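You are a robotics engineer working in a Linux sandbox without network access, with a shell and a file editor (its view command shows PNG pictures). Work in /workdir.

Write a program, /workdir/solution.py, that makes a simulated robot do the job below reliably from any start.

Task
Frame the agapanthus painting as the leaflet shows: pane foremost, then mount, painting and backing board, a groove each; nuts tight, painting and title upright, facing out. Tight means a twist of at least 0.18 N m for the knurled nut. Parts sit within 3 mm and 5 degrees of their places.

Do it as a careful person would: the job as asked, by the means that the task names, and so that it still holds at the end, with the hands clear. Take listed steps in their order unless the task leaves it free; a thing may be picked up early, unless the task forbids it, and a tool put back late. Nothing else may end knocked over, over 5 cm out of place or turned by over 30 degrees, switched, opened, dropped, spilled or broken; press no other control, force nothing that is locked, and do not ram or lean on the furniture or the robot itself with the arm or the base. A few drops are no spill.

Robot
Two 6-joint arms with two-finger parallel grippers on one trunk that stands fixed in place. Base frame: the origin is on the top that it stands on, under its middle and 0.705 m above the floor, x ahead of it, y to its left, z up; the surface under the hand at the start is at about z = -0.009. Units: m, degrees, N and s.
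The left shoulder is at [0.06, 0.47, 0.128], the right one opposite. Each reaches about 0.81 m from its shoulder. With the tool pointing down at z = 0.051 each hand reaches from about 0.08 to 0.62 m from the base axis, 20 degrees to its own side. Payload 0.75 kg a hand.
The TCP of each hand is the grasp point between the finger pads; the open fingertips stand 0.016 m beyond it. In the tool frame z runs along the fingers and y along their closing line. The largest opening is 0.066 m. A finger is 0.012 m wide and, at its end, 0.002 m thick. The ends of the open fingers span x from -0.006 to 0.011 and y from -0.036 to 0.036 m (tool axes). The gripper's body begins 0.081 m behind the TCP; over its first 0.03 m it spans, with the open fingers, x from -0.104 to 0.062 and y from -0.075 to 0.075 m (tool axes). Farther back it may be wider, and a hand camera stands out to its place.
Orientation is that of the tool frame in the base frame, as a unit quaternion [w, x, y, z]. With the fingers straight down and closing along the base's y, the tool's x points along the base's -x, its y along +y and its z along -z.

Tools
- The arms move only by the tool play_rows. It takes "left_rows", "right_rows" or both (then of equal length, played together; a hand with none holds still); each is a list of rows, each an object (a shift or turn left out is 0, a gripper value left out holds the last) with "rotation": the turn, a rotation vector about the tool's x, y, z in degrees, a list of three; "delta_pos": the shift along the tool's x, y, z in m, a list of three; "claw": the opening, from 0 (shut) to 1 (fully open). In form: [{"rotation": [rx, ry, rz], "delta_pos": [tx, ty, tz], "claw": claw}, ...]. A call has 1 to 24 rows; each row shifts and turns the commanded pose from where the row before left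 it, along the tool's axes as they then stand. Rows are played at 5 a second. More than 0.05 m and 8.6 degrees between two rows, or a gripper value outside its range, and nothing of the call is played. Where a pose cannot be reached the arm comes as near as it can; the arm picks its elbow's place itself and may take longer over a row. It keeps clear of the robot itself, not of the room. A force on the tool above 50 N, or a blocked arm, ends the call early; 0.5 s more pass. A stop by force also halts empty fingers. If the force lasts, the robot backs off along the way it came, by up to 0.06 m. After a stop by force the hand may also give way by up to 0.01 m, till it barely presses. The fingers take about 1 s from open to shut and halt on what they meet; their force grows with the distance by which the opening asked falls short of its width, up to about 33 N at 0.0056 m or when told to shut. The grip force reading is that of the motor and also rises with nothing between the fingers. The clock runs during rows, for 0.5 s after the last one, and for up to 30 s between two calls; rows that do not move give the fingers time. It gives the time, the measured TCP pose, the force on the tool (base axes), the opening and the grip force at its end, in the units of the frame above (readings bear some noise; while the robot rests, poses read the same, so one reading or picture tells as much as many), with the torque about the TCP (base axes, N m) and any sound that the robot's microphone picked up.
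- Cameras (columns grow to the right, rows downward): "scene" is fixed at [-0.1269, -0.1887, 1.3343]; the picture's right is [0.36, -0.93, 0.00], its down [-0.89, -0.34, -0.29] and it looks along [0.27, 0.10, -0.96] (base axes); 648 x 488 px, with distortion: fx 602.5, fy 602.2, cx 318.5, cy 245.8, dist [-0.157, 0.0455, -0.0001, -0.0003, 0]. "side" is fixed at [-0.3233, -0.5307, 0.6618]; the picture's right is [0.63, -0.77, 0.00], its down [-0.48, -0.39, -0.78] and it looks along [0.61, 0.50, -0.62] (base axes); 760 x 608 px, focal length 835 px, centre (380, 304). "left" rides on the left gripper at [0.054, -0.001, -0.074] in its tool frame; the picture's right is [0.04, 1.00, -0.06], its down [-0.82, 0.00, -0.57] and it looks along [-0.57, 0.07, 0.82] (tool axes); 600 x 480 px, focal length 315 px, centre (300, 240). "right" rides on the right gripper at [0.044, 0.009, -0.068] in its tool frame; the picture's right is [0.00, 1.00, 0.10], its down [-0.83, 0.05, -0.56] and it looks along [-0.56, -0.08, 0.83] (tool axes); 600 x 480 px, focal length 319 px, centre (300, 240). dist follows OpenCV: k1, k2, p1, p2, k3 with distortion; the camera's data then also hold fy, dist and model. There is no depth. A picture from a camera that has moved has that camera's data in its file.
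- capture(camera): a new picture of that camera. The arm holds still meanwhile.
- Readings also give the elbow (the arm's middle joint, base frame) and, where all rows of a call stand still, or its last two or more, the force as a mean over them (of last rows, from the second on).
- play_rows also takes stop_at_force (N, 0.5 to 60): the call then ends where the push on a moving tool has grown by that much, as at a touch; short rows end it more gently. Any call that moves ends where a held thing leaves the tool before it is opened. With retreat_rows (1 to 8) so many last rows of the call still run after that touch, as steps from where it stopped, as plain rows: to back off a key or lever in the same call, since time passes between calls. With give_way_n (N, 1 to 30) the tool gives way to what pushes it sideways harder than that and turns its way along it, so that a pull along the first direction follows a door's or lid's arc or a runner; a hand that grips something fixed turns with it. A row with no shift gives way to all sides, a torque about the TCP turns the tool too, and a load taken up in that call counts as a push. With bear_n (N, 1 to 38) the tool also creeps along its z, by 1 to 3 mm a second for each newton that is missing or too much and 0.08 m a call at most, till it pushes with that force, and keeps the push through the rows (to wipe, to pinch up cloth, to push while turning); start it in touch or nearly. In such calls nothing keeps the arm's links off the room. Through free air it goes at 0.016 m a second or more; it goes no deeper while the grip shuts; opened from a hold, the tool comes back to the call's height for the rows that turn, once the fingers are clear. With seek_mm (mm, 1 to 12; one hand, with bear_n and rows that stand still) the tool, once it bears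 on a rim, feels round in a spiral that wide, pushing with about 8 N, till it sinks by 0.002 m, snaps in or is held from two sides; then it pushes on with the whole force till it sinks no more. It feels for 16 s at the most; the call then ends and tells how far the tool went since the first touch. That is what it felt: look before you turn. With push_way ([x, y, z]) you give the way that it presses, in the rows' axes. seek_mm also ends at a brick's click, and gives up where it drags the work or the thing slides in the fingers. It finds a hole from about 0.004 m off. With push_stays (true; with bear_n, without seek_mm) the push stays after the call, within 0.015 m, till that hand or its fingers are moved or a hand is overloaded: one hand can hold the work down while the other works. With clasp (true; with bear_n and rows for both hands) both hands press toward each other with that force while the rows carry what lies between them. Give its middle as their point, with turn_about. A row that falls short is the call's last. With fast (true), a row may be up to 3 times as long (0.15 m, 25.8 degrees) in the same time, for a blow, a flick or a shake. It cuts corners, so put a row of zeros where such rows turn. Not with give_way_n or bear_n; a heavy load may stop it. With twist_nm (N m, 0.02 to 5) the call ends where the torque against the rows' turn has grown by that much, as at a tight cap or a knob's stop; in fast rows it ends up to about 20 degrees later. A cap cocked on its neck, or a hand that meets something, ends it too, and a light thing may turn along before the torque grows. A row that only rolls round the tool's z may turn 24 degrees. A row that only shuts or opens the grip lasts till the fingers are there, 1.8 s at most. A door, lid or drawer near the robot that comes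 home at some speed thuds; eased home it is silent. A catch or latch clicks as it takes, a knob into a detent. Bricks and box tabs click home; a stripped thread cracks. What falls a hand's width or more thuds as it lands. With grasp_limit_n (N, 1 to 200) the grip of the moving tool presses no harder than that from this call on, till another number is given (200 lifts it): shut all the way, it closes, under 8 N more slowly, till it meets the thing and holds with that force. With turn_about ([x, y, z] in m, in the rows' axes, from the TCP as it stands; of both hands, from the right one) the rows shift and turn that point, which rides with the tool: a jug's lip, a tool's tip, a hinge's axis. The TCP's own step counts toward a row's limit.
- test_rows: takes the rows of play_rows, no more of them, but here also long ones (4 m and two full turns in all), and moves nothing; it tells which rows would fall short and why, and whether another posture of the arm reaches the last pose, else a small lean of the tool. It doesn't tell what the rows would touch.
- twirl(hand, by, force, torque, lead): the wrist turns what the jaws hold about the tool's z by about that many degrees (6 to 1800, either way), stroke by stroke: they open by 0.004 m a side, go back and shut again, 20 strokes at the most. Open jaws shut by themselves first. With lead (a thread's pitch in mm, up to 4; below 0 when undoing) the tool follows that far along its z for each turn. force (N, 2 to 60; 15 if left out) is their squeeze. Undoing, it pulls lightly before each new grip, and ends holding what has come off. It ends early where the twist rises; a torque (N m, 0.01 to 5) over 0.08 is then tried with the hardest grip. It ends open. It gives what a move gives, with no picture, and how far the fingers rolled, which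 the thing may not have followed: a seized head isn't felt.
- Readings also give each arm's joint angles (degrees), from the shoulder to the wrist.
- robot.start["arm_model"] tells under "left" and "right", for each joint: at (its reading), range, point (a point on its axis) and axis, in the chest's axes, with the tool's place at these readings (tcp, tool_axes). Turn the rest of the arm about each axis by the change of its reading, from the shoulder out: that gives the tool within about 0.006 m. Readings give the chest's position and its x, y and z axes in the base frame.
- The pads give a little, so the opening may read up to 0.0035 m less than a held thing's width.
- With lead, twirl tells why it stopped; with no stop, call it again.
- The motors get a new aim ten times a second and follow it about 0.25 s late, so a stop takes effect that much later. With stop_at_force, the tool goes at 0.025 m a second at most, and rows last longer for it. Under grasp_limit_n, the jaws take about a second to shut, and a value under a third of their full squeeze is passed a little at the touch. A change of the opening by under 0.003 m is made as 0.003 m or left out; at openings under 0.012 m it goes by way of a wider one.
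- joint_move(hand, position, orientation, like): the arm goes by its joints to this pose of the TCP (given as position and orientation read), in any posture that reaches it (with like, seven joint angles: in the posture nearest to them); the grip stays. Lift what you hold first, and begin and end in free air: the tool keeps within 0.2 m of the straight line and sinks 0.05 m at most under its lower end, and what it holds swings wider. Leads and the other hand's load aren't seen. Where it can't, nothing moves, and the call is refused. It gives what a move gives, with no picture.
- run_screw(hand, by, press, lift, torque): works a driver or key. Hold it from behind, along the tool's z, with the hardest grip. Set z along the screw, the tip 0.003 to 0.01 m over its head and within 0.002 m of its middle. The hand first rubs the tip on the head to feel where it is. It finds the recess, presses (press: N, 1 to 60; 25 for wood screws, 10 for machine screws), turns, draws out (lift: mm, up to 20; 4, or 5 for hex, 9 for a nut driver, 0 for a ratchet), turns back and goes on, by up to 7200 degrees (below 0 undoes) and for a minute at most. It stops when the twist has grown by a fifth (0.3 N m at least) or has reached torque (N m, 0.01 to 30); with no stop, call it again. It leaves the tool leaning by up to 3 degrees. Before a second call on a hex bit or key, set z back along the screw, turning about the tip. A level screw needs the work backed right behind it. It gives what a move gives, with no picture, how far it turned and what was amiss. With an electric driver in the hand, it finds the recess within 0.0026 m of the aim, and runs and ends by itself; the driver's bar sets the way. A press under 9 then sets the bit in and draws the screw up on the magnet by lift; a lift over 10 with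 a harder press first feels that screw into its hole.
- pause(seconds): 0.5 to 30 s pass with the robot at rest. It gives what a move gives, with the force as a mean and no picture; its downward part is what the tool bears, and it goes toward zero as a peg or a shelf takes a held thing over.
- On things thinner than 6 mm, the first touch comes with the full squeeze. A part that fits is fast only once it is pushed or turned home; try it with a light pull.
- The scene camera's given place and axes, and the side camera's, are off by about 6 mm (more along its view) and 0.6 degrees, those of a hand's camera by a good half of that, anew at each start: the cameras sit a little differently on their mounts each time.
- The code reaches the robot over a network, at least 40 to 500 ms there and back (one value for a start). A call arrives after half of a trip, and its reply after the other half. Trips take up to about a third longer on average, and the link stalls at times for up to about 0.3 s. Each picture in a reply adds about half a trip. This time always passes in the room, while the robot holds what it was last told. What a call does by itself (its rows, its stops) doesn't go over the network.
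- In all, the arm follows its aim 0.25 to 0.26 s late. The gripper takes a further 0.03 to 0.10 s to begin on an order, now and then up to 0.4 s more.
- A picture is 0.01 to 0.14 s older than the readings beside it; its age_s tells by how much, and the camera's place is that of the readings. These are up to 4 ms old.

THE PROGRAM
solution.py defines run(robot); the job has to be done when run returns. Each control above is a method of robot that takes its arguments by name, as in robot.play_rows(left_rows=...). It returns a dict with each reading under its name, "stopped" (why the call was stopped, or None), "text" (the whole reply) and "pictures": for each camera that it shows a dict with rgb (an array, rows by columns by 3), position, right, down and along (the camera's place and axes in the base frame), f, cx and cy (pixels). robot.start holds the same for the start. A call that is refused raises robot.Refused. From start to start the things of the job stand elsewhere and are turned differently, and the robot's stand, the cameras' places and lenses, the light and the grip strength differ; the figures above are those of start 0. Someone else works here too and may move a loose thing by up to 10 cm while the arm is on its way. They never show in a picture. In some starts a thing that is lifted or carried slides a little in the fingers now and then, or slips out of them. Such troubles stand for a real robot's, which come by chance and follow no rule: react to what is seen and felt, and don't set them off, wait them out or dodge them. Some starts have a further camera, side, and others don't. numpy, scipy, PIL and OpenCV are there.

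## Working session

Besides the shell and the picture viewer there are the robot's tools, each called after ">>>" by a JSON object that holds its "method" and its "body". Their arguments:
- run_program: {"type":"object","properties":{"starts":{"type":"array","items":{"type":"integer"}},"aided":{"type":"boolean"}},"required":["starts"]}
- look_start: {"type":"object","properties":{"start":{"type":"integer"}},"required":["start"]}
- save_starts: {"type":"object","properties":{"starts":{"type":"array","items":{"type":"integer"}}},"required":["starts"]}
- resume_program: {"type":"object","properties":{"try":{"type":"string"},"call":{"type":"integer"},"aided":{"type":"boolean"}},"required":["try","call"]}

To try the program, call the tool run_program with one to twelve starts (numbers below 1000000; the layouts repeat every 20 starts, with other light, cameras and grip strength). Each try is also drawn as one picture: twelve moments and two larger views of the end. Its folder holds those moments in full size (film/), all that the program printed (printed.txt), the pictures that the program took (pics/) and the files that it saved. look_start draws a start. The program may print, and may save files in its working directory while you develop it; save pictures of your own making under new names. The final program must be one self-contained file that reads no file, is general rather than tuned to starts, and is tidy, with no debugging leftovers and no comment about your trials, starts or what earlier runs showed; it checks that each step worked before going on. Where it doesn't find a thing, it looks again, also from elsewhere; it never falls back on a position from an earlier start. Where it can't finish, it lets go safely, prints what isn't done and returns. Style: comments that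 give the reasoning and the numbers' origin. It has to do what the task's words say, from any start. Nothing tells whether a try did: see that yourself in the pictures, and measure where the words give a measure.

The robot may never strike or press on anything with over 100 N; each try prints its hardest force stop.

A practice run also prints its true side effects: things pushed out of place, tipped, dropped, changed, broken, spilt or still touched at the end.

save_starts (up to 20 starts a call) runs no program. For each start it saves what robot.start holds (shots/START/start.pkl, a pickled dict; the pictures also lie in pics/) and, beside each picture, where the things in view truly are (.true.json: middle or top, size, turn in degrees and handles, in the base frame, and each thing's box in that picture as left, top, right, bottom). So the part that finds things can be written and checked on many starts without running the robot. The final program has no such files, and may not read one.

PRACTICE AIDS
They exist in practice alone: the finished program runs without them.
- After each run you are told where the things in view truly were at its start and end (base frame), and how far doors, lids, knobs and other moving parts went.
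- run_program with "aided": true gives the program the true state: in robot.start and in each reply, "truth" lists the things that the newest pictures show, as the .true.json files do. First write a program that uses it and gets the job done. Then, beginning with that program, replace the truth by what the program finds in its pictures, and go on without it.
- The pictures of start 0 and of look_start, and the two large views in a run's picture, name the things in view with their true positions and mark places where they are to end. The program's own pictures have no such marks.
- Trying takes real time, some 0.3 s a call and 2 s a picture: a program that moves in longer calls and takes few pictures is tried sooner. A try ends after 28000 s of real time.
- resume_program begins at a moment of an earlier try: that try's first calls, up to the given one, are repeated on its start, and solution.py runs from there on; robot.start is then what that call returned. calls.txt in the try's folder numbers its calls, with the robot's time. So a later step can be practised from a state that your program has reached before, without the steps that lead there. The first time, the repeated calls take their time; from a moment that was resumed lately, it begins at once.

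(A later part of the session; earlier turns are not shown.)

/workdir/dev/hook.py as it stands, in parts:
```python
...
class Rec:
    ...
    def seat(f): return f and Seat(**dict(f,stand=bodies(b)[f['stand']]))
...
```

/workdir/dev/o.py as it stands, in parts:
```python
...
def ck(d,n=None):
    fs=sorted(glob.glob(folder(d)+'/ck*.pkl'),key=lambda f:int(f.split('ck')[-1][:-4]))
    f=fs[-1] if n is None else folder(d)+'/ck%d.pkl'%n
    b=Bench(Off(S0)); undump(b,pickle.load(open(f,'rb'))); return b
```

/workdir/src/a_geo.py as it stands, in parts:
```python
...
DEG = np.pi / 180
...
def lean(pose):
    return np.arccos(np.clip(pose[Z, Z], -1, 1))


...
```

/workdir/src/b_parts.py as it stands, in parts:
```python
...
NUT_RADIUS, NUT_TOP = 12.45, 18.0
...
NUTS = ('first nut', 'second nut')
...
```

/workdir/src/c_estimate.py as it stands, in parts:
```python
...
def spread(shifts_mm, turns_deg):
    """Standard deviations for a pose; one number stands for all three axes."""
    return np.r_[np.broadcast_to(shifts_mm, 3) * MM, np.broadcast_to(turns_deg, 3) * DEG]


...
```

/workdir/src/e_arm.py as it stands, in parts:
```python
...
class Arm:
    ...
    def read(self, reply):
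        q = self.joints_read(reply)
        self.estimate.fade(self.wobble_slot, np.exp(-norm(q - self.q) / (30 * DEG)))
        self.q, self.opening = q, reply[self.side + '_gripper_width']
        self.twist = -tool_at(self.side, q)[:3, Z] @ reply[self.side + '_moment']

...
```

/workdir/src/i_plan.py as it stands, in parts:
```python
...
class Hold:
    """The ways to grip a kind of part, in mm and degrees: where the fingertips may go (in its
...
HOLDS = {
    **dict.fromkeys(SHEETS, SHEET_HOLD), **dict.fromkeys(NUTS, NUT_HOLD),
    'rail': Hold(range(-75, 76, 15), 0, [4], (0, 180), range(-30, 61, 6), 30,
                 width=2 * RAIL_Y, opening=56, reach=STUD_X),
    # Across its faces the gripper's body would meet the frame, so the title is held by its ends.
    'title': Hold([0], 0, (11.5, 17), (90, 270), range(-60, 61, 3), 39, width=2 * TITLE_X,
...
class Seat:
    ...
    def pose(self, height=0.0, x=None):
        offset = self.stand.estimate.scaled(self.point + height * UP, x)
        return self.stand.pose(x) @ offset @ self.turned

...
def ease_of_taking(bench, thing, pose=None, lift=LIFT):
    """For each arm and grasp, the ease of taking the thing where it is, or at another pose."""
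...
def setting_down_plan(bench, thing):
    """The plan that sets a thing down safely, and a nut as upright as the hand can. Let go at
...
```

```bash
cd /workdir && cat src/j_handle.py src/k_job.py
```

```text
# ------------------------------------------------------------------------------- handling

HOVER = 3.0                 # mm over the mouth, while aiming
# The pads centre a part and square it to themselves; it shifts and turns along them only.
ALONG_PADS = np.array([1, 0, 1, 0, 1, 0])
IN_GRIP = spread((2, 0.3, 2.5), (0.3, 3.5, 0.3))


class Transfer:
    """Carries out a plan: takes the thing, brings it over its seat and puts it in."""

    def __init__(self, plan):
        self.arm, self.thing, self.seat = plan.arm, plan.thing, plan.seat
        self.hold, self.grasp, self.bench = plan.hold, plan.grasp, plan.arm.bench
        self.ends = np.outer((-1, 1), (self.hold.reach, 0, 0)) * MM     # they meet the mouth first
        self.watch = None
        self.aside = np.eye(4)      # from where the pictures put the mouth to where it is tried

    def run(self):
        if self.thing.parent is not self.arm:
            self.take()
        check_frame(self.bench)
        self.bench.go(self.arm, self.posture(self.seat.clear))
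        try:
            self.approach()
            if self.seat.mouth:
                self.enter()
                self.lower()
            else:
                self.set_down()
        except Trouble:
            self.arm.rise(self.way_out())
            raise
        self.release()

    def way_out(self):
        """How far the part has to rise to be clear of what it stands in."""
        if self.thing.parent is None:
            return LIFT * MM
        top = self.seat.pose(self.seat.clear)[Z, 3]
        return max(top - carry(self.thing.pose(), self.ends)[:, Z].min(), MM)

    # Taking.

    def grasping(self, height):
        """The tool's pose so high over the grasp. A leaning plate is gripped upright."""
        pose, tip = self.thing.unleant(), carry(self.grasp, FINGERTIP * UP)
        aside = carry(self.thing.pose(), tip) - carry(pose, tip)
        return shift(*aside + height * MM * UP) @ pose @ self.grasp

    def take(self):
        arm, thing = self.arm, self.thing
        lift = self.way_out() if thing.parent is self.bench.frame else LIFT * MM
        self.bench.go(arm, arm.joints(self.grasping(LIFT)), self.hold.opening)
        self.bench.look(arm.side)
        try:
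            # At 22 mm the fingertips are about level with the thing's top: the last look.
            arm.glide(self.grasping(22))
            arm.settle(self.grasping(22), spread(1.5, 1.5))
            look = self.bench.look(arm.side)
            tipped = thing.shape is NUT and plainness(look.picture, thing) < -0.3
            if tipped or not look.confirms(thing):
                thing.parent = None
                raise Trouble(f'the {thing.name} is not seen as it was')
            if norm((self.grasping(22) - arm.pose())[:2, 3]) > 6 * MM:
                raise Trouble(f'the {thing.name} is seen beside the fingers')
            arm.glide(self.grasping(1.5), 6 * MM)
            arm.settle(self.grasping(0), spread(1, 1), tries=12)
            arm.grip(0)
            self.check_grip()
            thing.put(arm, IN_GRIP, self.gripped, self.grasp)
        finally:
            arm.rise(lift)
        self.check_grip()

    def gripped(self, x):
        tool = self.arm.pose(x)
        offset = to_vector(inv(tool) @ self.thing.pose(x) @ self.grasp) * ALONG_PADS
        return tool @ from_vector(offset) @ inv(self.grasp)

    def check_grip(self):
        arm, opening = self.arm, self.arm.opening
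        if not arm.holds(self.hold.width):
            self.thing.parent = None
            arm.grip(self.hold.opening)
            raise Trouble(f'the fingers stood {opening / MM:.1f} mm apart, '
                          f'which is not the width of the {self.thing.name}')

    # Aiming.

    def posture(self, height):
        return self.seat.posture(self.arm, inv(self.thing.on_parent()), height)

    def offsets(self, x=None):
        """Where the part's two ends are, from where they enter the mouth."""
        relative = inv(self.seat.pose(self.seat.mouth, x)) @ self.thing.pose(x)
        return carry(relative, self.ends) - self.ends

    def height(self):
        """Over the mouth, in the mm of the parts' tables."""
        return self.offsets()[:, Z].mean() / self.bench.estimate.size()[Z] / MM

    def doubt(self):
        return norm(self.bench.estimate.slopes(lambda x: self.offsets(x)[..., :2])[1], axis=1).max()

    def measure(self, doubt=0.5 * MM):
        """Look with both hands' cameras until the part's place against its seat is sure."""
        self.thing.loosen(IN_GRIP / 5)
        for leniency in (1, 1.1, 1.2, 1.27):
            self.check_grip()
            look = self.bench.look(*SIDE)
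            sure = look.confirms(self.seat.stand) and self.doubt() < doubt * leniency ** 2
            if look.confirms(self.thing, 0.8 / leniency) and (sure or not self.seat.mouth):
                return
            self.watch.move()
        raise Trouble(f'the {self.thing.name} cannot be made out over its place')

    def hover(self, height, slack=1.0):
        in_hand = self.thing.on_parent()
        goal = self.aside @ self.arm.pose_at(self.posture(self.seat.mouth + height)) @ in_hand
        self.arm.settle(goal, slack * self.hold.tolerance, in_hand)

    def nod(self, height):
        """Move by the shoulder alone to so many mm over the mouth; gives the height reached."""
        rise = (height - self.height()) * MM
        rises = np.linspace(0, rise, 2 + int(abs(rise) / (8 * MM)))[1:]
        self.arm.follow(raised(self.arm.q, self.thing.pose()[:3, 3], self.arm.side, rises), False)
        return self.height()

    def approach(self):
        """Bring the idle hand's camera near, out of the part's way, and come down to the seat."""
        arm, seat = self.arm, self.seat
        swept = [arm.balls(self.posture(height)) for height in np.linspace(0, seat.clear, 6)]
        half = self.thing.shape.high[Z] / 2 / MM
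        points = [carry(seat.pose(seat.mouth + height), self.ends) for height in (0, half)]
        self.watch = Watch(self.bench.other(arm), np.vstack(points), keep_clear=swept,
                           face=seat.pose()[:3, Y] if self.hold.reach else None)
        self.watch.move()
        if self.thing.shape.clear:
            self.thing.loosen(SLID)     # its fit alone would not show that it has slid
        self.measure(1.5 * MM)
        if seat.slack is IN_GROOVE:
            self.bench.cross_check()
        if Plan(self.bench, self.thing, [seat]).ease < -0.2:
            raise Trouble(f'the {self.thing.name} sits too far askew in the fingers')
        self.hover(seat.clear - seat.mouth, 6)
        self.nod(10)
        self.hover(9, 2.5)

    def aim(self):
        self.hover(HOVER, 1.5)
        self.measure()
        self.hover(HOVER)

    # Putting.

    def enter(self):
        """Dip into the mouth. The joints stray by about half a millimetre on the way, so the part
        may come down on the rim instead; the soft arm then stays high, pressing a few newtons.
        If that happens again and again, the pictures may be off as much, so it feels around."""
        for attempt in range(12):
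            if attempt % 3 == 2:
                self.watch.move()
            if attempt > 3:
                self.aside = shift(*turn(Z, attempt * 135 * DEG)[:3, X] * 0.6 * MM)
            self.aim()
            height = self.nod(-5)
            if -3 < height < -1:
                height = self.nod(-7)
            if height < -3:
                self.nod(-9)
                self.measure(MM)
                offsets = self.offsets()
                # A rack's slot is long, and has no neighbour that could be taken for it.
                in_line = self.seat.stand.name in RACKS or np.abs(offsets[:, :2]).max() < 3 * MM
                if in_line and offsets[:, Z].max() < -2.6 * MM * self.bench.estimate.size()[Z]:
                    return
            if self.nod(HOVER + 1) < 1 and height < -2 and self.caught():
                return
            self.thing.loosen(IN_GRIP / 2)
        raise Trouble(f'the {self.thing.name} does not go in')

    def caught(self):
        """A nut sinks so little before it meets the thread that this is hard to see. But once
        there, it does not come off under a light pull."""
        if self.thing.shape is not NUT:
            return False
        self.nod(HOVER + 4)
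        self.measure(MM)
        height = self.height()
        if height < 1:
            self.nod(-3)
        return height < 1

    def lower(self):
        """Go down as far as the part goes easily; a last 15 mm it may slide by itself."""
        arm, seat = self.arm, self.seat
        for enough in (3, 4, 15):
            if self.height() < seat.let_go - seat.mouth + enough:
                return
            arm.glide(seat.pose(seat.let_go) @ inv(self.thing.on_parent()), 6 * MM, learn=False)
            self.check_grip()
            self.thing.loosen(IN_GRIP / 5)
            self.bench.look(*SIDE)
        raise Trouble(f'the {self.thing.name} sticks on its way down')

    def set_down(self):
        self.aim()
        self.nod(-1.5)

    def put_down_unseen(self):
        """The last resort, to be rid of a part that cannot be made out."""
        self.bench.go(self.arm, self.posture(self.seat.clear))
        self.nod(-5)
        self.arm.grip(self.hold.opening)
        self.seat.receive(self.thing)
        self.arm.rise(LIFT * MM)

    def release(self):
        arm, thing, seat = self.arm, self.thing, self.seat
        arm.grip(self.hold.width + 14 * MM)
        seat.receive(thing)
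        arm.rise(LIFT * MM)
        if lean(seat.pose()) > 10 * DEG:
            thing.parent = None     # it rocks and rolls, and has to be found anew
            return
        looks = itertools.chain([self.bench.look(*SIDE)], self.watch.looks(3))
        if not any(self.bench.find_in(thing, look, seat.and_neighbours()) for look in looks):
            thing.parent = None
            raise Trouble(f'the {thing.name} is not seen where it was let go')


# The twist is read from the wrist's motor, with some 0.02 N m of noise; the task asks for 0.18.
# From about 0.4 N m on, the frame itself would turn on the table.
TIGHT = 0.25
SNUG = 0.09                 # a nut that runs free shows no twist at all
FREE_RUN = 4.5 * 360 * DEG  # some 6 mm of thread lie above the rail, at about 1 mm a turn


class Screwing:
    """Runs a nut down its stud by strokes of the wrist, with the hand plumb, and tightens it."""

    def __init__(self, bench, nut, seat):
        self.bench, self.nut, self.hold = bench, nut, HOLDS[nut.name]
        self.seat = Seat(bench.frame, (*seat.point[:2], POST_TOP + RAIL_TOP),
                         slack=spread((0.2, 0.2, 3), 0.3))
        strokes = {arm: self.stroke_of(arm) for arm in bench.arms.values()}
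        self.arm, self.stroke = max(strokes.items(), key=lambda item: len(item[1]))
        self.posture = None         # the one that has the hand's axis on the stud
        self.idle_twists = []       # read on free turns forward: the wrist's own friction
        # Both studs are alike, so a nut that is done tells more exactly how far this one runs.
        done = [bench.things[name].turned for name in NUTS if name != nut.name]
        self.free_run = max(FREE_RUN, 0.85 * done[0])

    def plumb(self, yaw, height=0):
        """7 mm over the rail, the fingertips pass over it even if the arm sinks a little, and
        the pads are on the nut all its way down."""
        return shift(*self.seat.pose(7 + height)[:3, 3] + FINGERTIP * UP) @ pointing_down(yaw)

    def stroke_of(self, arm):
        """The longest run of postures over the nut, 10 degrees of roll apart, that are clear."""
        q = arm.joints(np.array([self.plumb(0, height) for height in (NUT_LIFT + 2, 0)]))
        q = np.tile(q, (31, 1, 1))
        q[..., 5] = np.arange(-150, 151, 10)[:, None] * DEG
        clear = ease(arm, q, self.hold.opening, self.bench.room(without=[self.nut])) > 0.1
        runs = [list(run) for good, run in itertools.groupby(range(31), clear.item) if good]
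        return q[max(runs, key=len, default=[]), 0]

    def run(self):
        arm = self.arm
        if len(self.stroke) < 10:
            raise Trouble(f'no hand can turn the {self.nut.name} there')
        first, last = self.stroke[[0, -1], 5]
        # Pictures from two ends of a half turn tell where the wrist's axis truly is.
        self.bench.go(arm, self.stroke[:19][-1], self.hold.opening)
        self.bench.look(arm.side)
        arm.roll(first)
        self.bench.look(arm.side)
        try:
            arm.glide(self.plumb(heading(arm.pose()), 2), 6 * MM)
            for _ in range(12 * 36 // len(self.stroke)):    # twice the turns that it should take
                if self.run_down(first, last) and self.tighten(first):
                    break
            else:
                raise Trouble(f'the {self.nut.name} does not come tight')
        finally:
            self.let_go()
            arm.rise(NUT_LIFT * MM)
        self.check_seating()

    def let_go(self):
        """The frame slides more easily than the arm gives way, so it has followed the hand."""
        self.arm.grip(self.hold.opening)
        self.bench.frame.loosen(NUDGED / 2)

    def take_hold(self, angle):
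        """Grip the nut anew at this roll."""
        arm = self.arm
        self.let_go()
        arm.roll(angle - 5 * DEG, self.posture)
        self.seat.receive(self.nut)
        if not self.bench.look(arm.side).confirms(self.bench.frame):
            raise Trouble('the frame is not seen where it was')
        arm.settle(self.plumb(heading(arm.pose())), spread((0.6, 0.6, 1.1), (1, 1, 20)), tries=16)
        self.posture = arm.q
        arm.roll(angle)
        self.idle_twists.append(arm.twist)
        arm.grip(0)
        self.check_hold()

    def check_hold(self):
        if not self.arm.holds(self.hold.width):
            raise Trouble(f'the {self.nut.name} is not felt between the fingers')

    def run_down(self, first, last):
        """One stroke; tells whether the nut has come snug. The frame would turn before the
        robot's own stop on twist acts, so the last turns are made in steps, feeling after each."""
        arm, nut = self.arm, self.nut
        self.take_hold(first)
        while arm.q[5] < last - 3 * DEG:
            step = np.clip(self.free_run - nut.turned, 12 * DEG, (12 if nut.snug else 100) * DEG)
            before = arm.q[5]
            stopped = arm.roll(min(before + step, last), self.posture, twist_nm=TIGHT)
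            nut.turned += arm.q[5] - before
            self.check_hold()
            if stopped or self.twist() > SNUG:
                nut.snug |= self.twist() > 1.5 * SNUG
                self.let_go()
                arm.regain_command()
                return True
            self.idle_twists.append(arm.twist)
        return False

    def wind(self, angle):
        """Turn on from the last command, so that the wrist stays wound up."""
        stopped = self.arm.send([self.arm.command + angle * np.eye(6)[5]])
        self.check_hold()
        if stopped:
            raise Trouble(f'the turn of the {self.nut.name} was stopped: {stopped}')

    def twist(self):
        return self.arm.twist - np.median(self.idle_twists)

    def tighten(self, angle):
        """Wind the soft wrist up in small steps, until two readings in a row are high enough.
        The pads may slide some 45 degrees over the knurls before they bite, and take hold anew
        every 14 degrees. Gives False if they do not, or if the nut turns out to run free still."""
        arm, nut = self.arm, self.nut
        for _ in range(6):
            self.take_hold(angle)
            twists = [0]
            while arm.command[5] < angle + 14 * DEG or twists[-1] > max(twists[-2], 2 * SNUG):
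                self.wind(np.interp(twists[-1], (SNUG, TIGHT + SNUG), (2, 0.3)) * DEG)
                twists.append(self.twist())
                if min(twists[-2:]) > TIGHT:
                    return True
            nut.snug |= max(twists) > 1.5 * SNUG
            if not nut.snug and np.mean(twists[-4:]) < SNUG / 2:
                break
            angle = arm.q[5]
        return False

    def check_seating(self):
        """A nut that binds on its way down would feel tight as well."""
        watch = Watch(self.arm, [self.seat.pose(NUT_TOP + 2)[:3, 3]])
        for _ in range(2):
            self.nut.put(self.bench.frame, self.seat.slack / 2, lambda x: self.seat.pose(0, x))
            seen = [look.confirms(self.nut) for look in watch.looks(2)]
            if any(seen) and self.seat.holds(self.nut):
                return
        raise Trouble(f'the {self.nut.name} feels tight, but is not seen down on the rail')


def drag_frame(arm, grasp, poses):
    """Draw the frame through these poses by one post."""
    bench, frame, hold = arm.bench, arm.bench.frame, HOLDS['frame']
    off = shift(z=-POST_LIFT * MM)
    bench.park(bench.other(arm))
    bench.go(arm, arm.joints(poses[0] @ grasp @ off), hold.opening)
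    seen = bench.look(arm.side).confirms(frame)
    if not seen or norm((frame.pose() @ grasp - poses[0] @ grasp)[:3, 3]) > 10 * MM:
        raise Trouble('the frame is not seen where it was')
    try:
        arm.glide(upright(frame.pose()) @ grasp)
        arm.settle(upright(frame.pose()) @ grasp, spread(1.5, 1), tries=5)
        arm.grip(0)
        if not arm.holds(hold.width):
            raise Trouble('the post is not felt between the fingers')
        # Against the frame's friction the soft arm trails by some 13 mm and 3 degrees. So it is
        # led by what it was last seen to trail, in the table's plane.
        lead = np.zeros(6)
        for pose in [*poses[1:], poses[-1], poses[-1]]:
            stopped = arm.glide(pose @ from_vector(lead) @ grasp, 6 * MM, learn=False)
            trail = to_vector(inv(arm.pose() @ inv(grasp)) @ pose) * [1, 1, 0, 0, 0, 1]
            lead = np.clip(lead + 0.6 * trail, -spread(20, 6), spread(20, 6))
            table_seat(bench, arm.pose() @ inv(grasp)).receive(frame)
            if stopped:
                raise Trouble(f'the frame does not slide: {stopped}')
    finally:
        arm.follow(arm.q, learn=False)      # unwind, or the hand would spring aside as it opens
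        arm.grip(hold.opening)
        arm.glide(arm.pose() @ off)
    bench.look(arm.side)


def check_frame(bench):
    """Someone may have moved the frame, which no arm is to run into."""
    frame, look = bench.frame, bench.look('scene')
    if look.fits[frame] is not None and not look.confirms(frame, GOOD_FIT - 0.1 * frame.troubles):
        if not bench.find_near(frame, look):
            frame.parent = None
            frame.troubles += 1     # perhaps this camera just sees it badly
        raise Trouble('the frame is not seen where it was')


# ------------------------------------------------------------------------------------ job

class Job:
    """Fits the parts one by one. Each step is chosen afresh from what is known, so after any
    trouble the work simply goes on from where things now are."""

    def __init__(self, robot):
        self.bench = Bench(robot)
        self.fitted = {}        # for each part that is done, its seat

    def run(self):
        bench, things = self.bench, self.bench.things
        try:
            survey(bench)
        except Trouble as trouble:
            print(f'Looking again, for {trouble}')
            survey(bench)
        for name in SHEETS + ('rail',):
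            self.fit(things[name])
        for nut, end in self.nuts_and_studs():
            self.fit(nut, end)
        self.fit(things['title'])

    def nuts_and_studs(self):
        """Each nut with the stud that it gets to best. The handier nut goes first, as the frame
        may have to be drawn aside for the other."""
        bench = self.bench
        nuts = sorted((bench.things[name] for name in NUTS),
                      key=lambda nut: -ease_of_taking(bench, nut).max())
        return max((list(zip(nuts, ends)) for ends in ((1, -1), (-1, 1))), key=lambda pairs: sum(
            max(Plan(bench, nut, frame_seats(bench.frame, nut.name, end)).ease, 0)
            for nut, end in pairs))

    def fit(self, thing, end=0):
        seats = frame_seats(self.bench.frame, thing.name, end)
        last, repeats = None, 0
        for attempt in range(16):
            try:
                self.step(thing, seats, attempt)
            except Trouble as trouble:
                print(f'{thing.name}: {trouble}')
                thing.troubles += 1
                last, repeats = str(trouble), repeats + 1 if str(trouble) == last else 1
                if repeats == 5:
                    break
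                if repeats == 2 and thing.parent is self.bench.table:
                    thing.parent = None         # perhaps it is not where it is taken to be
            if thing in self.fitted:
                thing.slack = np.zeros(6)       # from now on it only moves with the frame
                return
        raise Trouble(f'the {thing.name} could not be fitted')

    def step(self, thing, seats, attempt):
        """Do the next thing that brings this part nearer to being done."""
        bench = self.bench
        if isinstance(thing.parent, Arm) and not thing.parent.holds(HOLDS[thing.name].width):
            thing.parent = None
        if bench.frame.parent is None:
            search(bench, [bench.frame])
        if thing.parent is None:
            self.stand_back()
            recover(bench, thing, seats)
        held, in_frame = isinstance(thing.parent, Arm), thing.parent is bench.frame
        seat = min(seats, key=lambda seat: seat.miss(thing))
        # A part that seems just off however often it is put in is more likely seen wrong.
        if thing.shape is not NUT and seat.holds(thing, np.interp(attempt, (2, 8), (1, 1.6))):
            self.fitted[thing] = seat
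            return
        self.stand_back()
        wanted_ease = WORKABLE + 0.1 if attempt else EASY
        cramped = not held and outlook(bench, thing, seats) < wanted_ease
        drag = cramped and drag_plan(bench, thing, seats)
        if drag:
            drag_frame(*drag)
        elif in_frame and thing.shape is NUT:
            screwing = Screwing(bench, thing, seat)
            screwing.run()
            self.fitted[thing] = screwing.seat
        else:
            Transfer(transfer_plan(bench, thing, seats)).run()

    def stand_back(self):
        for arm in self.bench.arms.values():
            if not arm.load():
                self.bench.park(arm)
        check_frame(self.bench)

    def leave(self):
        """Put down what is still held, and take the hands away."""
        bench = self.bench
        arms = sorted(bench.arms.values(), key=lambda arm: arm.load() is not None)
        ways = 2 * [Transfer.run] + 2 * [Transfer.put_down_unseen]
        for put_down, arm in itertools.product(ways, arms):
            try:
                plan = arm.load() and setting_down_plan(bench, arm.load())
                if plan and plan.ease > 0:
                    put_down(Transfer(plan))
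                bench.park(arm)
            except Trouble as trouble:
                print(trouble)


def run(robot):
    job = Job(robot)
    try:
        job.run()
    except Trouble as trouble:
        print(f'Stopped: {trouble}')
    job.leave()
    undone = [name for name in SHEETS + ('rail',) + NUTS + ('title',)
              if job.bench.things[name] not in job.fitted]
    print('Not done: ' + ', '.join(undone) if undone else 'The painting is framed.')
```

```bash
cd /workdir && cat dev/o.py dev/hook.py dev/t_all.py; ls runs | tail -15
```

```text
"""offline: at(run,n) -> bench in the state before look n, with robot giving that picture"""
import pickle,glob,sys,time,os,json,functools
os.chdir('/tmp')
exec(''.join(open(f).read() for f in sorted(glob.glob('/workdir/src/[a-z]_*.py'))))
_h=open('/workdir/dev/hook.py').read(); exec(_h[_h.index('def overlay'):_h.index('_look=')])
os.chdir('/workdir')
np.set_printoptions(precision=2,suppress=True,linewidth=200); cv2.setNumThreads(1)
def folder(d): return sorted(glob.glob(f'/workdir/runs/{d}'))[-1]
@functools.lru_cache(2)
def load(d,name='rec'):
    f=open(folder(d)+f'/{name}.pkl','rb'); L=[]
    while True:
        try: L.append(pickle.load(f))
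        except Exception: return L
class Off:
    class Refused(Exception): pass
    def __init__(s,start): s.start=s.now=start
    def capture(s,camera): return s.now.get(camera,s.now)
S0=pickle.load(open('/workdir/shots/0/start.pkl','rb'))
def looks(d): return [(n,c) for n,c,_ in load(d,'states')]
def at(d,n):
    b=Bench(Off(S0)); n,c,st=[s for s in load(d,'states') if s[0]==n][0]; undump(b,st); c=(c,) if isinstance(c,str) else c; b.robot.now={r[1]['camera']:r[2] for r in load(d)[n:n+2][::-1] if r[0]=='capture'}; return b,c
def grid(ims,cols,out='/workdir/v/m.png'):
    h=max(i.shape[0] for i in ims); w=max(i.shape[1] for i in ims)
    ims=[np.pad(i,((0,h-i.shape[0]),(0,w-i.shape[1]),(0,0))) for i in ims]
    while len(ims)%cols: ims.append(ims[0]*0)
    cv2.imwrite(out,np.vstack([np.hstack(ims[i:i+cols]) for i in range(0,len(ims),cols)]))
def fits(p): return ' '.join('%s %d'%(short(t),q*99) for t,q in p.fits.items() if q is not None)
def mmdeg(T): return to_vector(T)/spread(1,1)
def ck(d,n=None):
    fs=sorted(glob.glob(folder(d)+'/ck*.pkl'),key=lambda f:int(f.split('ck')[-1][:-4]))
    f=fs[-1] if n is None else folder(d)+'/ck%d.pkl'%n
    b=Bench(Off(S0)); undump(b,pickle.load(open(f,'rb'))); return b


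import pickle, time, os, traceback
class Rec:
    def __init__(s, robot):
        s.r = robot; s.start = robot.start; s.Refused = robot.Refused
        s.f = open('rec.pkl', 'wb'); pickle.dump(('start', {}, robot.start), s.f); s.n = 0; s.last = robot.start; s.truth=[]
    def __getattr__(s, name):
        def call(**kw):
            out = getattr(s.r, name)(**kw); s.n += 1
            if name!='capture': s.last = out
            s.truth=out.get('truth',[])
            pickle.dump((name, kw, out), s.f); s.f.flush()
            if out.get('stopped'): LOG('STOP',name,out['stopped'])
            if 'ound' in out.get('text','').replace('round','').replace('found',''): LOG('SOUND',[l for l in out['text'].split('\n') if 'ound' in l])
            return out
        return call
np.set_printoptions(precision=1,suppress=True,linewidth=200)
_log=open('log.txt','w'); R=None
def LOG(*a): print('%3d %5.0f'%(R.n,R.last.get('clock',0)),*a,file=_log,flush=True)
def overlay(b,L,k=1): return np.hstack([overlay1(b,L,p,k) for p in L.pictures])
def overlay1(b,L,p,k):
    im=cv2.resize(p.rgb[:,:,::-1],None,fx=k,fy=k,interpolation=cv2.INTER_CUBIC); im=(255*(im/255.)**0.75).astype(np.uint8)
    for t in b.known():
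        m=Marks(p,t,b.known())
        for u,g,s in zip(m.pixels,m.tangents,m.spans):
            a,c=[tuple((((u+.5+e*g*s*.15)*k-.5)*16).astype(int).tolist()) for e in(1,-1)]
            cv2.line(im,a,c,(0,255,0) if L.confirms(t) else (0,0,255),1,cv2.LINE_AA,4)
    return im
def bodies(b): return {'table':b.table,**b.things,**{'cam '+k:v for k,v in b.cameras.items()},**{'arm '+k:v for k,v in b.arms.items()}}
def dump(b):
    B=bodies(b); name={id(v):k for k,v in B.items()}
    return dict(x=b.estimate.x.copy(),cov=b.estimate.cov.copy(),leaflet=b.leaflet,
        B={k:{**{f:(v.__dict__[f]) for f in('base','slack','pivot','q','opening','command','command_known','learnt','turned','snug','troubles') if f in v.__dict__},**({'parent':name.get(id(v.parent))} if hasattr(v,'parent') else {})} for k,v in B.items()})
def undump(b,d):
    B=bodies(b); b.estimate.restore((d['x'],d['cov'])); b.leaflet=d['leaflet']
    for k,v in d['B'].items():
        B[k].__dict__.update(v)
        if 'parent' in v: B[k].parent=B.get(v['parent'])
def short(t): return t.name[:4] if 'rack' not in t.name else t.name[0]+'rck'
_look=Bench.look; _st=open('states.pkl','wb')
def look(self,*cameras):
    pickle.dump((R.n+1,cameras,dump(self)),_st); _st.flush()
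    p=_look(self,*cameras)
    LOG('look',''.join(c[0] for c in cameras),' '.join('%s %d'%(short(t),q*99) for t,q in p.fits.items() if q is not None))
    cv2.imwrite('o%03d.jpg'%R.n,overlay(self,p,2)); return p
Bench.look=look
def traced(cls,name,fmt=lambda *a,**k:''):
    f=getattr(cls,name)
    def g(*a,**k):
        t=time.process_time(); n=R.n
        try: r=f(*a,**k)
        except Trouble as e: LOG(name,fmt(*a,**k),'TROUBLE',e); raise
        LOG(name,fmt(*a,**k),'->','%.3f'%r if isinstance(r,float) else r if isinstance(r,(bool,str,np.bool_)) else '','(%d calls %.1fs)'%(R.n-n,time.process_time()-t)); return r
    setattr(cls,name,g)
traced(Bench,'find',lambda s,t,p:t.name+' %s'%p.fits.get(t))
traced(Arm,'travel',lambda s,q,*a:s.side[0]+' %s'%np.round(q/DEG).astype(int))
traced(Arm,'settle',lambda s,g,t,w=np.eye(4),**k:s.side[0]+' %s'%(to_vector(inv(g)@s.pose()@w)/spread(1,1)))
def TR(*names): return [(t['name'][:9],t['centre'],t['yaw'],t['tilt']) for t in R.truth if any(n in t['name'] for n in names)]
def resumed0(robot,d,n,first=None):
    global R
    R=Rec(robot); R.start=pickle.load(open(f'/workdir/runs/{first or d}/rec.pkl','rb'))[2]; b=Bench(R)
    undump(b,pickle.load(open(f'/workdir/runs/{d}/ck{n}.pkl','rb'))); return b
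import copyreg
def save_job(j):
    r=j.bench.robot; j.bench.robot=None
    def flat(s): return s and dict(s.__dict__,stand=[k for k,v in bodies(j.bench).items() if v is s.stand][0])
    pickle.dump(dict(dump(j.bench),fitted={t.name:flat(s) for t,s in j.fitted.items()},home={n:flat(t.home) for n,t in j.bench.things.items()}),open('ck%d.pkl'%R.n,'wb')); j.bench.robot=r
def resumed(robot,d,n):
    b=resumed0(robot,d,n); j=Job.__new__(Job); j.bench=b; D=pickle.load(open(f'/workdir/runs/{d}/ck{n}.pkl','rb'))
    def seat(f): return f and Seat(**dict(f,stand=bodies(b)[f['stand']]))
    j.fitted={b.things[k]:seat(v) for k,v in D.get('fitted',{}).items()}
    for k,v in D.get('home',{}).items(): b.things[k].home=seat(v)
    return j
_step=Job.step
def step(j,t,seats,w):
    LOG('=====',t.name); save_job(j)
    try: _step(j,t,seats,w)
    except Trouble as e: LOG('!!!!! TROUBLE',e); raise
    if t in j.fitted: LOG('DONE',t.name,'miss %.1f'%(j.fitted[t].miss(t)/MM))
Job.step=step
def P3(T): return '(%.0f %.0f %.0f)'%(T[0,3]/MM,T[1,3]/MM,heading(T)/DEG)
def mmdeg(T): return to_vector(T)/spread(1,1)
def inhand(s): return mmdeg(s.grasp@s.thing.on_parent()) if s.thing.parent is s.arm else None
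traced(Transfer,'__init__',lambda s,p:'PLAN %s %s ease %.2f tilt %.0f %s'%(p.thing.name,p.arm.side,p.ease,np.arcsin(p.grasp[Z,X])/DEG,'' if p.seat.stand is s.bench.frame else 'RELAY '+P3(p.seat.pose())))
traced(Bench,'cross_check',lambda s:'%.3f sd %.4f'%(s.estimate.size()[2],s.estimate.cov[1,1]**.5))
traced(Transfer,'take',lambda s:'w %.1f'%(s.arm.opening/MM))
traced(Transfer,'measure',lambda s,*a:'%s d %.2f in %s'%((s.offsets()/MM).ravel(),s.doubt()/MM,inhand(s)))
traced(Transfer,'nod',lambda s,h:'%g %s'%(h,(s.offsets()/MM).ravel()))
traced(Transfer,'release',lambda s:mmdeg(inv(s.seat.pose())@s.thing.pose()))
traced(Screwing,'check_seating',lambda s:mmdeg(inv(s.seat.pose())@s.nut.pose())[:3])
traced(Screwing,'take_hold',lambda s,a:'%.0f w %.1f n %d frame %s'%(a/DEG,s.arm.opening/MM,len(s.stroke),P3(s.bench.frame.pose())))
_lg=Screwing.let_go
def let_go(s): LOG('  twist',' '.join('%.0f:%.2f'%x for x in TW[-14:])); _lg(s)
Screwing.let_go=let_go
TW=[]
_send=Arm.send
def send(a,*p,**k):
    r=_send(a,*p,**k); TW.append((a.q[5]/DEG,a.twist)); return r
Arm.send=send
_grip=Arm.grip
def grip(a,*p,**k): TW.clear(); return _grip(a,*p,**k)
Arm.grip=grip
_drag=drag_frame
def drag_frame(a,g,poses):
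    try: _drag(a,g,poses)
    finally: LOG('DRAG',a.side,P3(poses[0]),'to',P3(poses[-1]),'got',P3(a.bench.frame.pose()))
_run=run
def run(robot):
    global R
    R=Rec(robot)
    try: _run(R)
    except Exception: print(traceback.format_exc()[-600:])
    LOG('cpu %.0f'%time.process_time())

042_start179
042_start191
042_start196
043_start167
043_start180
043_start183
043_start185
043_start187
043_start190
043_start193
043_start194
043_start196
043_start197
043_start208
043_start216
```

```bash
cd /workdir && cat > dev/t167.py <<'EOF'
exec(open('/workdir/dev/o.py').read())
b=ck('043_start167')
nut=[b.things[n] for n in NUTS if lean(b.things[n].pose())>20*DEG][0]
print(nut.name, nut.pose()[:3,3], nut.pose()[:3,2], nut.parent and nut.parent.name)
for tilts in [(0, 15, 30, 42, 54, -54, 135, -135, 143, -143),(0, 15, 30, 42, 54, -54, 70,-70,85,-85,95,-95,110,-110,135, -135, 143, -143)]:
    H=Hold([0], 0, [4], range(0, 360, 20), tilts, 0, width=2 * NUT_RADIUS, opening=46, tolerance=spread((0.5, 0.5, 1.2), (1.5, 1.5, 20)), pad=0)
    HOLDS[nut.name]=H
    t=time.time(); e=ease_of_taking(b,nut); 
    print(e.reshape(2,18,-1).max(1), time.time()-t)
    t=time.time(); p=setting_down_plan(b,nut); print(p.ease, lean(p.seat.pose())/DEG, time.time()-t)
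EOF
OMP_NUM_THREADS=1 python3 dev/t167.py; sed -n 1,159p src/b_parts.py
```

```text
# ---------------------------------------------------------------------------------- parts
# The kit's proportions in mm, measured by fitting edges in many views. The whole kit comes
# a little larger or smaller, across and in height apart; the estimate finds those two factors.
# A part's own X runs along its length, its front looks toward -Y, and Z = 0 is its underside.

BASE_TOP = 21.45
POST_X, POST_Y, POST_TOP = (69.1, 92.0), (-15.3, 20.5), 131.9
GROOVE_END = 75.9
GROOVE_Y = {'pane': -7.9, 'mount': -0.9, 'painting': 6.1, 'backing board': 13.1}
SILL_TOP, GROOVE_FLOOR = 31.0, 32.3
STUD_X, STUD_Y, STUD_TOP = 82.7, 2.6, 161.2
TITLE_Y, TITLE_FLOOR = -31.9, 13.5
SHEET_X, SHEET_TOP = 75.0, 105.0
TITLE_X, TITLE_TOP = 28.0, 24.0
HALF_THICKNESS = 1.5
RAIL_X, RAIL_Y, RAIL_TOP = 92.1, 18.0, 18.0
NUT_RADIUS, NUT_TOP = 12.45, 18.0
LEAD_IN = 5.4               # so far a nut slips over its stud before the thread begins
RACK_TOP, RACK_SLOT_Y, RACK_FLOOR = 19.55, 45.3, 5.0
HOLDER_TOP, HOLDER_FLOOR = 11.75, 4.0
FOOT = 0.6                  # so much of a standing part's side is lost in the table's cover


def outline(xs, ys, z):
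    corners = [(xs[0], ys[0], z), (xs[1], ys[0], z), (xs[1], ys[1], z), (xs[0], ys[1], z)]
    return list(zip(corners, corners[1:] + corners[:1]))


def uprights(xs, ys, zs):
    return [((x, y, zs[0]), (x, y, zs[1])) for x in xs for y in ys]


def block(xs, ys, zs):
    return outline(xs, ys, zs[0]) + outline(xs, ys, zs[1]) + uprights(xs, ys, zs)


def ring(x, y, z, radius, count=8):
    """A polygon whose sides touch the circle at their middles, where they are sampled."""
    radius = radius / np.cos(np.pi / count)
    corners = [(x + radius * np.cos(angle), y + radius * np.sin(angle), z)
               for angle in np.linspace(0, 2 * np.pi, count + 1)]
    return list(zip(corners, corners[1:]))


def both(half):
    return -half, half


class Shape:
    """Edges to look for, boxes (x range, y range, z range) that hide and collide, and upright
    cylinders (x, y, radius, z range), whose edges depend on where they are seen from."""

    def __init__(self, edges, boxes, cylinders=(), clear=False):
        self.edges = np.array(edges, float) * MM
        self.boxes = np.sort(np.array(boxes, float), -1).swapaxes(1, 2) * MM
        self.low, self.high = self.boxes[:, 0].min(0), self.boxes[:, 1].max(0)
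        self.cylinders, self.clear = cylinders, clear

    def edges_from(self, eye):
        sides = []
        for (x, y, radius, zs), sign in itertools.product(self.cylinders, (1, -1)):
            way = eye[:2] / MM - (x, y)
            angle = np.arctan2(way[Y], way[X]) + sign * np.arccos(min(radius / norm(way), 1))
            sides += uprights([x + radius * np.cos(angle)], [y + radius * np.sin(angle)], zs)
        return np.vstack([self.edges, np.reshape(sides, (-1, 2, 3)) * MM])


class NutShape(Shape):
    """A knurled head on a collar. It glitters, so only its outline counts."""

    HEIGHTS, RADII = (0.2, 3.7, 4.6, 14.8, 16.9, NUT_TOP), (8.0, 8.0, 12.2, 12.2, 8.7, 3.0)

    def __init__(self):
        rims = [edge for z, radius in zip(self.HEIGHTS, self.RADII)
                for edge in ring(0, 0, z, radius, 16)]
        super().__init__(rims, [(both(NUT_RADIUS), both(NUT_RADIUS), (0, NUT_TOP))],
                         [(0, 0, self.RADII[0], self.HEIGHTS[:2]),
                          (0, 0, NUT_RADIUS, self.HEIGHTS[2:4])])

    def resting(self, tilt, size):
        """Its pose, tilted so on the table, from the point below its middle."""
        heights, middle = np.array(self.HEIGHTS) * size[Z] * MM, NUT_TOP / 2 * size[Z] * MM
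        depths = (middle - heights) * np.cos(tilt) + np.array(self.RADII) * MM * np.sin(tilt)
        return shift(z=depths.max()) @ turn(Y, tilt) @ shift(z=-middle)

    def edges_from(self, eye):
        edges = super().edges_from(eye)
        ways = edges.mean(1) - eye
        steps = np.linspace(-25, 25, 100)[:, None, None]
        passed = edges.mean(1) / MM + steps * ways / norm(ways, axis=1, keepdims=True)
        radii = np.interp(passed[..., Z], self.HEIGHTS, self.RADII, 0, 0)
        return edges[(norm(passed[..., :2], axis=2) > radii - 0.1).all(0)]


def frame_shape():
    base = both(110), both(47.5), (FOOT, BASE_TOP)
    sill = both(POST_X[0]), POST_Y, (BASE_TOP, SILL_TOP)
    lip = both(POST_X[0]), (POST_Y[0], -10.9), (BASE_TOP, 38.0)
    boxes = [base, sill, lip]
    edges = block(*base) + outline(both(28.9), (TITLE_Y - 2.1, TITLE_Y + 2.1), BASE_TOP)
    edges += outline(both(POST_X[1]), POST_Y, BASE_TOP)
    edges += [((-POST_X[0], y, z), (POST_X[0], y, z))
              for y, z in ((POST_Y[1], SILL_TOP), (lip[Y][0], lip[Z][1]), (lip[Y][1], lip[Z][1]))]
    for end in (1, -1):
        inner, outer, bottom = end * POST_X[0], end * POST_X[1], end * GROOVE_END
        stud = end * STUD_X
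        boxes += [((inner, outer), POST_Y, (BASE_TOP, POST_TOP)),
                  ((stud - 2, stud + 2), (STUD_Y - 2, STUD_Y + 2), (POST_TOP, STUD_TOP))]
        edges += uprights((inner, outer), POST_Y, (lip[Z][1], POST_TOP))
        edges += outline((inner, outer), POST_Y, POST_TOP)[:3]
        for y in GROOVE_Y.values():
            edges += [((bottom, y - 2.85, POST_TOP), (bottom, y + 2.85, POST_TOP))]
            edges += uprights([inner], (y - 1.8, y + 1.8), (43, POST_TOP - 12))
    return Shape(edges, boxes, [(x, STUD_Y, 2.9, (POST_TOP, STUD_TOP - 1)) for x in both(STUD_X)])


def stand_shape(half_x, half_y, top, screw_x, slots=()):
    """A rack or the title's holder: a slotted board with two screw heads."""
    board = both(half_x), both(half_y), (FOOT, top)
    edges = block(*board) + [edge for x in both(screw_x) for edge in ring(x, 0, top + 1.1, 2.9)]
    for y in slots:
        edges += outline(both(77.8), (y - 2.7, y + 2.7), top)
    return Shape(edges, [board])


def plate_shape(half_x, top, clear=False):
    plate = both(half_x), both(HALF_THICKNESS), (0, top)
    return Shape(block(*plate), [plate], clear=clear)


def mount_shape():
    faces, window_x, window_z = both(1.25), 56.0, (17.4, 87.6)
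    bars = [(both(SHEET_X), faces, zs) for zs in ((0, window_z[0]), (window_z[1], SHEET_TOP))]
    bars += [((end * window_x, end * SHEET_X), faces, (0, SHEET_TOP)) for end in (1, -1)]
    edges = block(both(SHEET_X), faces, (0, SHEET_TOP)) + block(both(window_x), faces, window_z)
    return Shape(edges, bars)


def rail_shape():
    bar = both(RAIL_X), both(RAIL_Y), (FOOT / 2, RAIL_TOP)
    holes = [edge for x in both(STUD_X) for edge in ring(x, 0, RAIL_TOP, 3.4)]
    return Shape(block(*bar) + holes, [bar])


RACK = stand_shape(87.1, 60.4, RACK_TOP, 60.2, both(RACK_SLOT_Y))
NUT, TITLE = NutShape(), plate_shape(TITLE_X, TITLE_TOP)
SHAPES = {
    'frame': frame_shape(), 'left rack': RACK, 'right rack': RACK, 'rail': rail_shape(),
    'holder': stand_shape(45, 11.9, HOLDER_TOP, 38), 'mount': mount_shape(),
    'painting': plate_shape(SHEET_X, SHEET_TOP), 'backing board': plate_shape(SHEET_X, SHEET_TOP),
    'title': TITLE, 'first nut': NUT, 'second nut': NUT,
    'pane': plate_shape(SHEET_X, SHEET_TOP, clear=True),
}
RACKS = ('left rack', 'right rack')
NUTS = ('first nut', 'second nut')
LOOSE = ('frame', 'rail') + NUTS    # the racks and the holder are screwed down
SHEETS = ('pane', 'mount', 'painting', 'backing board')     # from the front to the backTraceback (most recent call last):
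  File "/workdir/dev/t167.py", line 4, in <module>
    print(nut.name, nut.pose()[:3,3], nut.pose()[:3,2], nut.parent and nut.parent.name)
                                                                       ^^^^^^^^^^^^^^^
AttributeError: 'Body' object has no attribute 'name'
```

```bash
cd /workdir && sed -i 's/, nut.parent and nut.parent.name//' dev/t167.py && OMP_NUM_THREADS=1 python3 dev/t167.py
```

```text
first nut [0.43 0.2  0.  ] [-0.95  0.31 -0.  ]
[[-0.79 -0.16 -0.02 -0.03 -0.5  -0.5  -0.38 -0.41 -0.67 -1.08]
 [-6.75 -4.6  -2.7  -1.8  -0.6  -0.6  -3.23 -3.23 -4.25 -4.25]] 0.011375665664672852
-0.022721607798799323 0.0 14.896818161010742
[[-0.79 -0.16 -0.02 -0.03 -0.5  -0.5  -0.23 -0.41  0.66 -0.21  0.91 -0.07  0.33 -0.33 -0.38 -0.41 -0.67 -1.08]
 [-6.75 -4.6  -2.7  -1.8  -0.6  -0.6  -0.88 -0.88 -0.17 -0.17 -0.03 -0.03 -0.83 -0.83 -3.23 -3.23 -4.25 -4.25]] 0.020586252212524414
0.9094331086758167 97.99999998270383 17.2421715259552
```

```bash
cd /workdir && sed -n 1,100p src/a_geo.py; cat dev/ed.py
```

```text
"""Frame the agapanthus painting with two soft-jointed arms.

The grooves leave about 1 mm of play, while the arms are read some degrees wrong and stick
and slip by millimetres. So the program
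  * keeps one estimate (a Kalman filter) of the parts' places and of the arms' and cameras'
    errors, and feeds it by fitting the parts' edges to every picture,
  * lets the idle hand's camera watch each part just before it goes in, and
  * closes the loop on the joint readings before every touch.
The parts go in as the task lists them: pane, mount, painting, backing board, rail, nuts, title.

Lengths are in metres and angles in radians, unless a table says mm. A pose is a 4 x 4 matrix.
"""
import itertools

import cv2
import numpy as np
from numpy.linalg import inv, norm
from scipy.spatial.transform import Rotation

MM = 1e-3
DEG = np.pi / 180
X, Y, Z = 0, 1, 2
UP = np.array([0.0, 0.0, 1.0])
SIDE = {'left': 1, 'right': -1}


class Trouble(Exception):
    """A step did not work out; the text tells what was seen or felt."""


# ------------------------------------------------------------------------------- geometry

def shift(x=0.0, y=0.0, z=0.0):
    pose = np.eye(4)
    pose[:3, 3] = x, y, z
    return pose


def turn(axis, angle):
    """The turn about one axis; an array of angles gives an array of poses."""
    i, j = (axis + 1) % 3, (axis + 2) % 3
    pose = np.zeros(np.shape(angle) + (4, 4))
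    pose[..., axis, axis] = pose[..., 3, 3] = 1
    pose[..., i, i] = pose[..., j, j] = np.cos(angle)
    pose[..., j, i] = np.sin(angle)
    pose[..., i, j] = -pose[..., j, i]
    return pose


def from_vector(vector):
    """The pose for six numbers: a shift and a rotation vector."""
    vector = np.array(vector, float)
    pose = np.zeros(vector.shape[:-1] + (4, 4))
    pose[..., :3, :3] = Rotation.from_rotvec(vector[..., 3:]).as_matrix()
    pose[..., :3, 3] = vector[..., :3]
    pose[..., 3, 3] = 1
    return pose


def to_vector(pose):
    rotation = Rotation.from_matrix(np.array(pose[..., :3, :3])).as_rotvec()
    return np.concatenate([pose[..., :3, 3], rotation], -1)


def carry(pose, points):
    """Points given in a pose's own axes, in the axes that the pose is given in."""
    points = np.asarray(points, float)
    offset = pose[..., None, :3, 3] if pose.ndim > 2 and points.ndim > 1 else pose[..., :3, 3]
    return points @ np.swapaxes(pose[..., :3, :3], -1, -2) + offset


def heading(pose):
    return np.arctan2(pose[..., Y, X], pose[..., X, X])


def lean(pose):
    return np.arccos(np.clip(pose[Z, Z], -1, 1))


def upright(pose):
    return shift(*pose[:3, 3]) @ turn(Z, heading(pose))


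def ramp(value, start, end):
    return np.clip((value - start) / (end - start), 0, 1)


def wrap(angle):
    return (angle + np.pi) % (2 * np.pi) - np.pi


def pointing_down(yaw, tilt=0.0):
    """Tool axes with the camera's side toward yaw and the fingers leaning that way by tilt."""
    return turn(Z, yaw) @ turn(Y, -tilt) @ turn(X, np.pi)


def between(start, end, step):
    """Poses on the straight way from start (left out) to end; 0.2 m of lever count a turn."""
    way = to_vector(inv(start) @ end)
    count = int(max(norm(way[:3]), 0.2 * norm(way[3:])) / step) + 1
def sub(path,old,new,n=1):
    path='/workdir/'+path; s=open(path).read(); assert s.count(old)==n,(path,s.count(old),old[:60]); open(path,'w').write(s.replace(old,new))
def span(path,a,b,new):
    """replace from the start of a up to the start of b"""
    path='/workdir/'+path; s=open(path).read(); assert s.count(a)==1,(s.count(a),a); i=s.index(a); j=s.index(b,i+1) if b else len(s); open(path,'w').write(s[:i]+new+s[j:])
```

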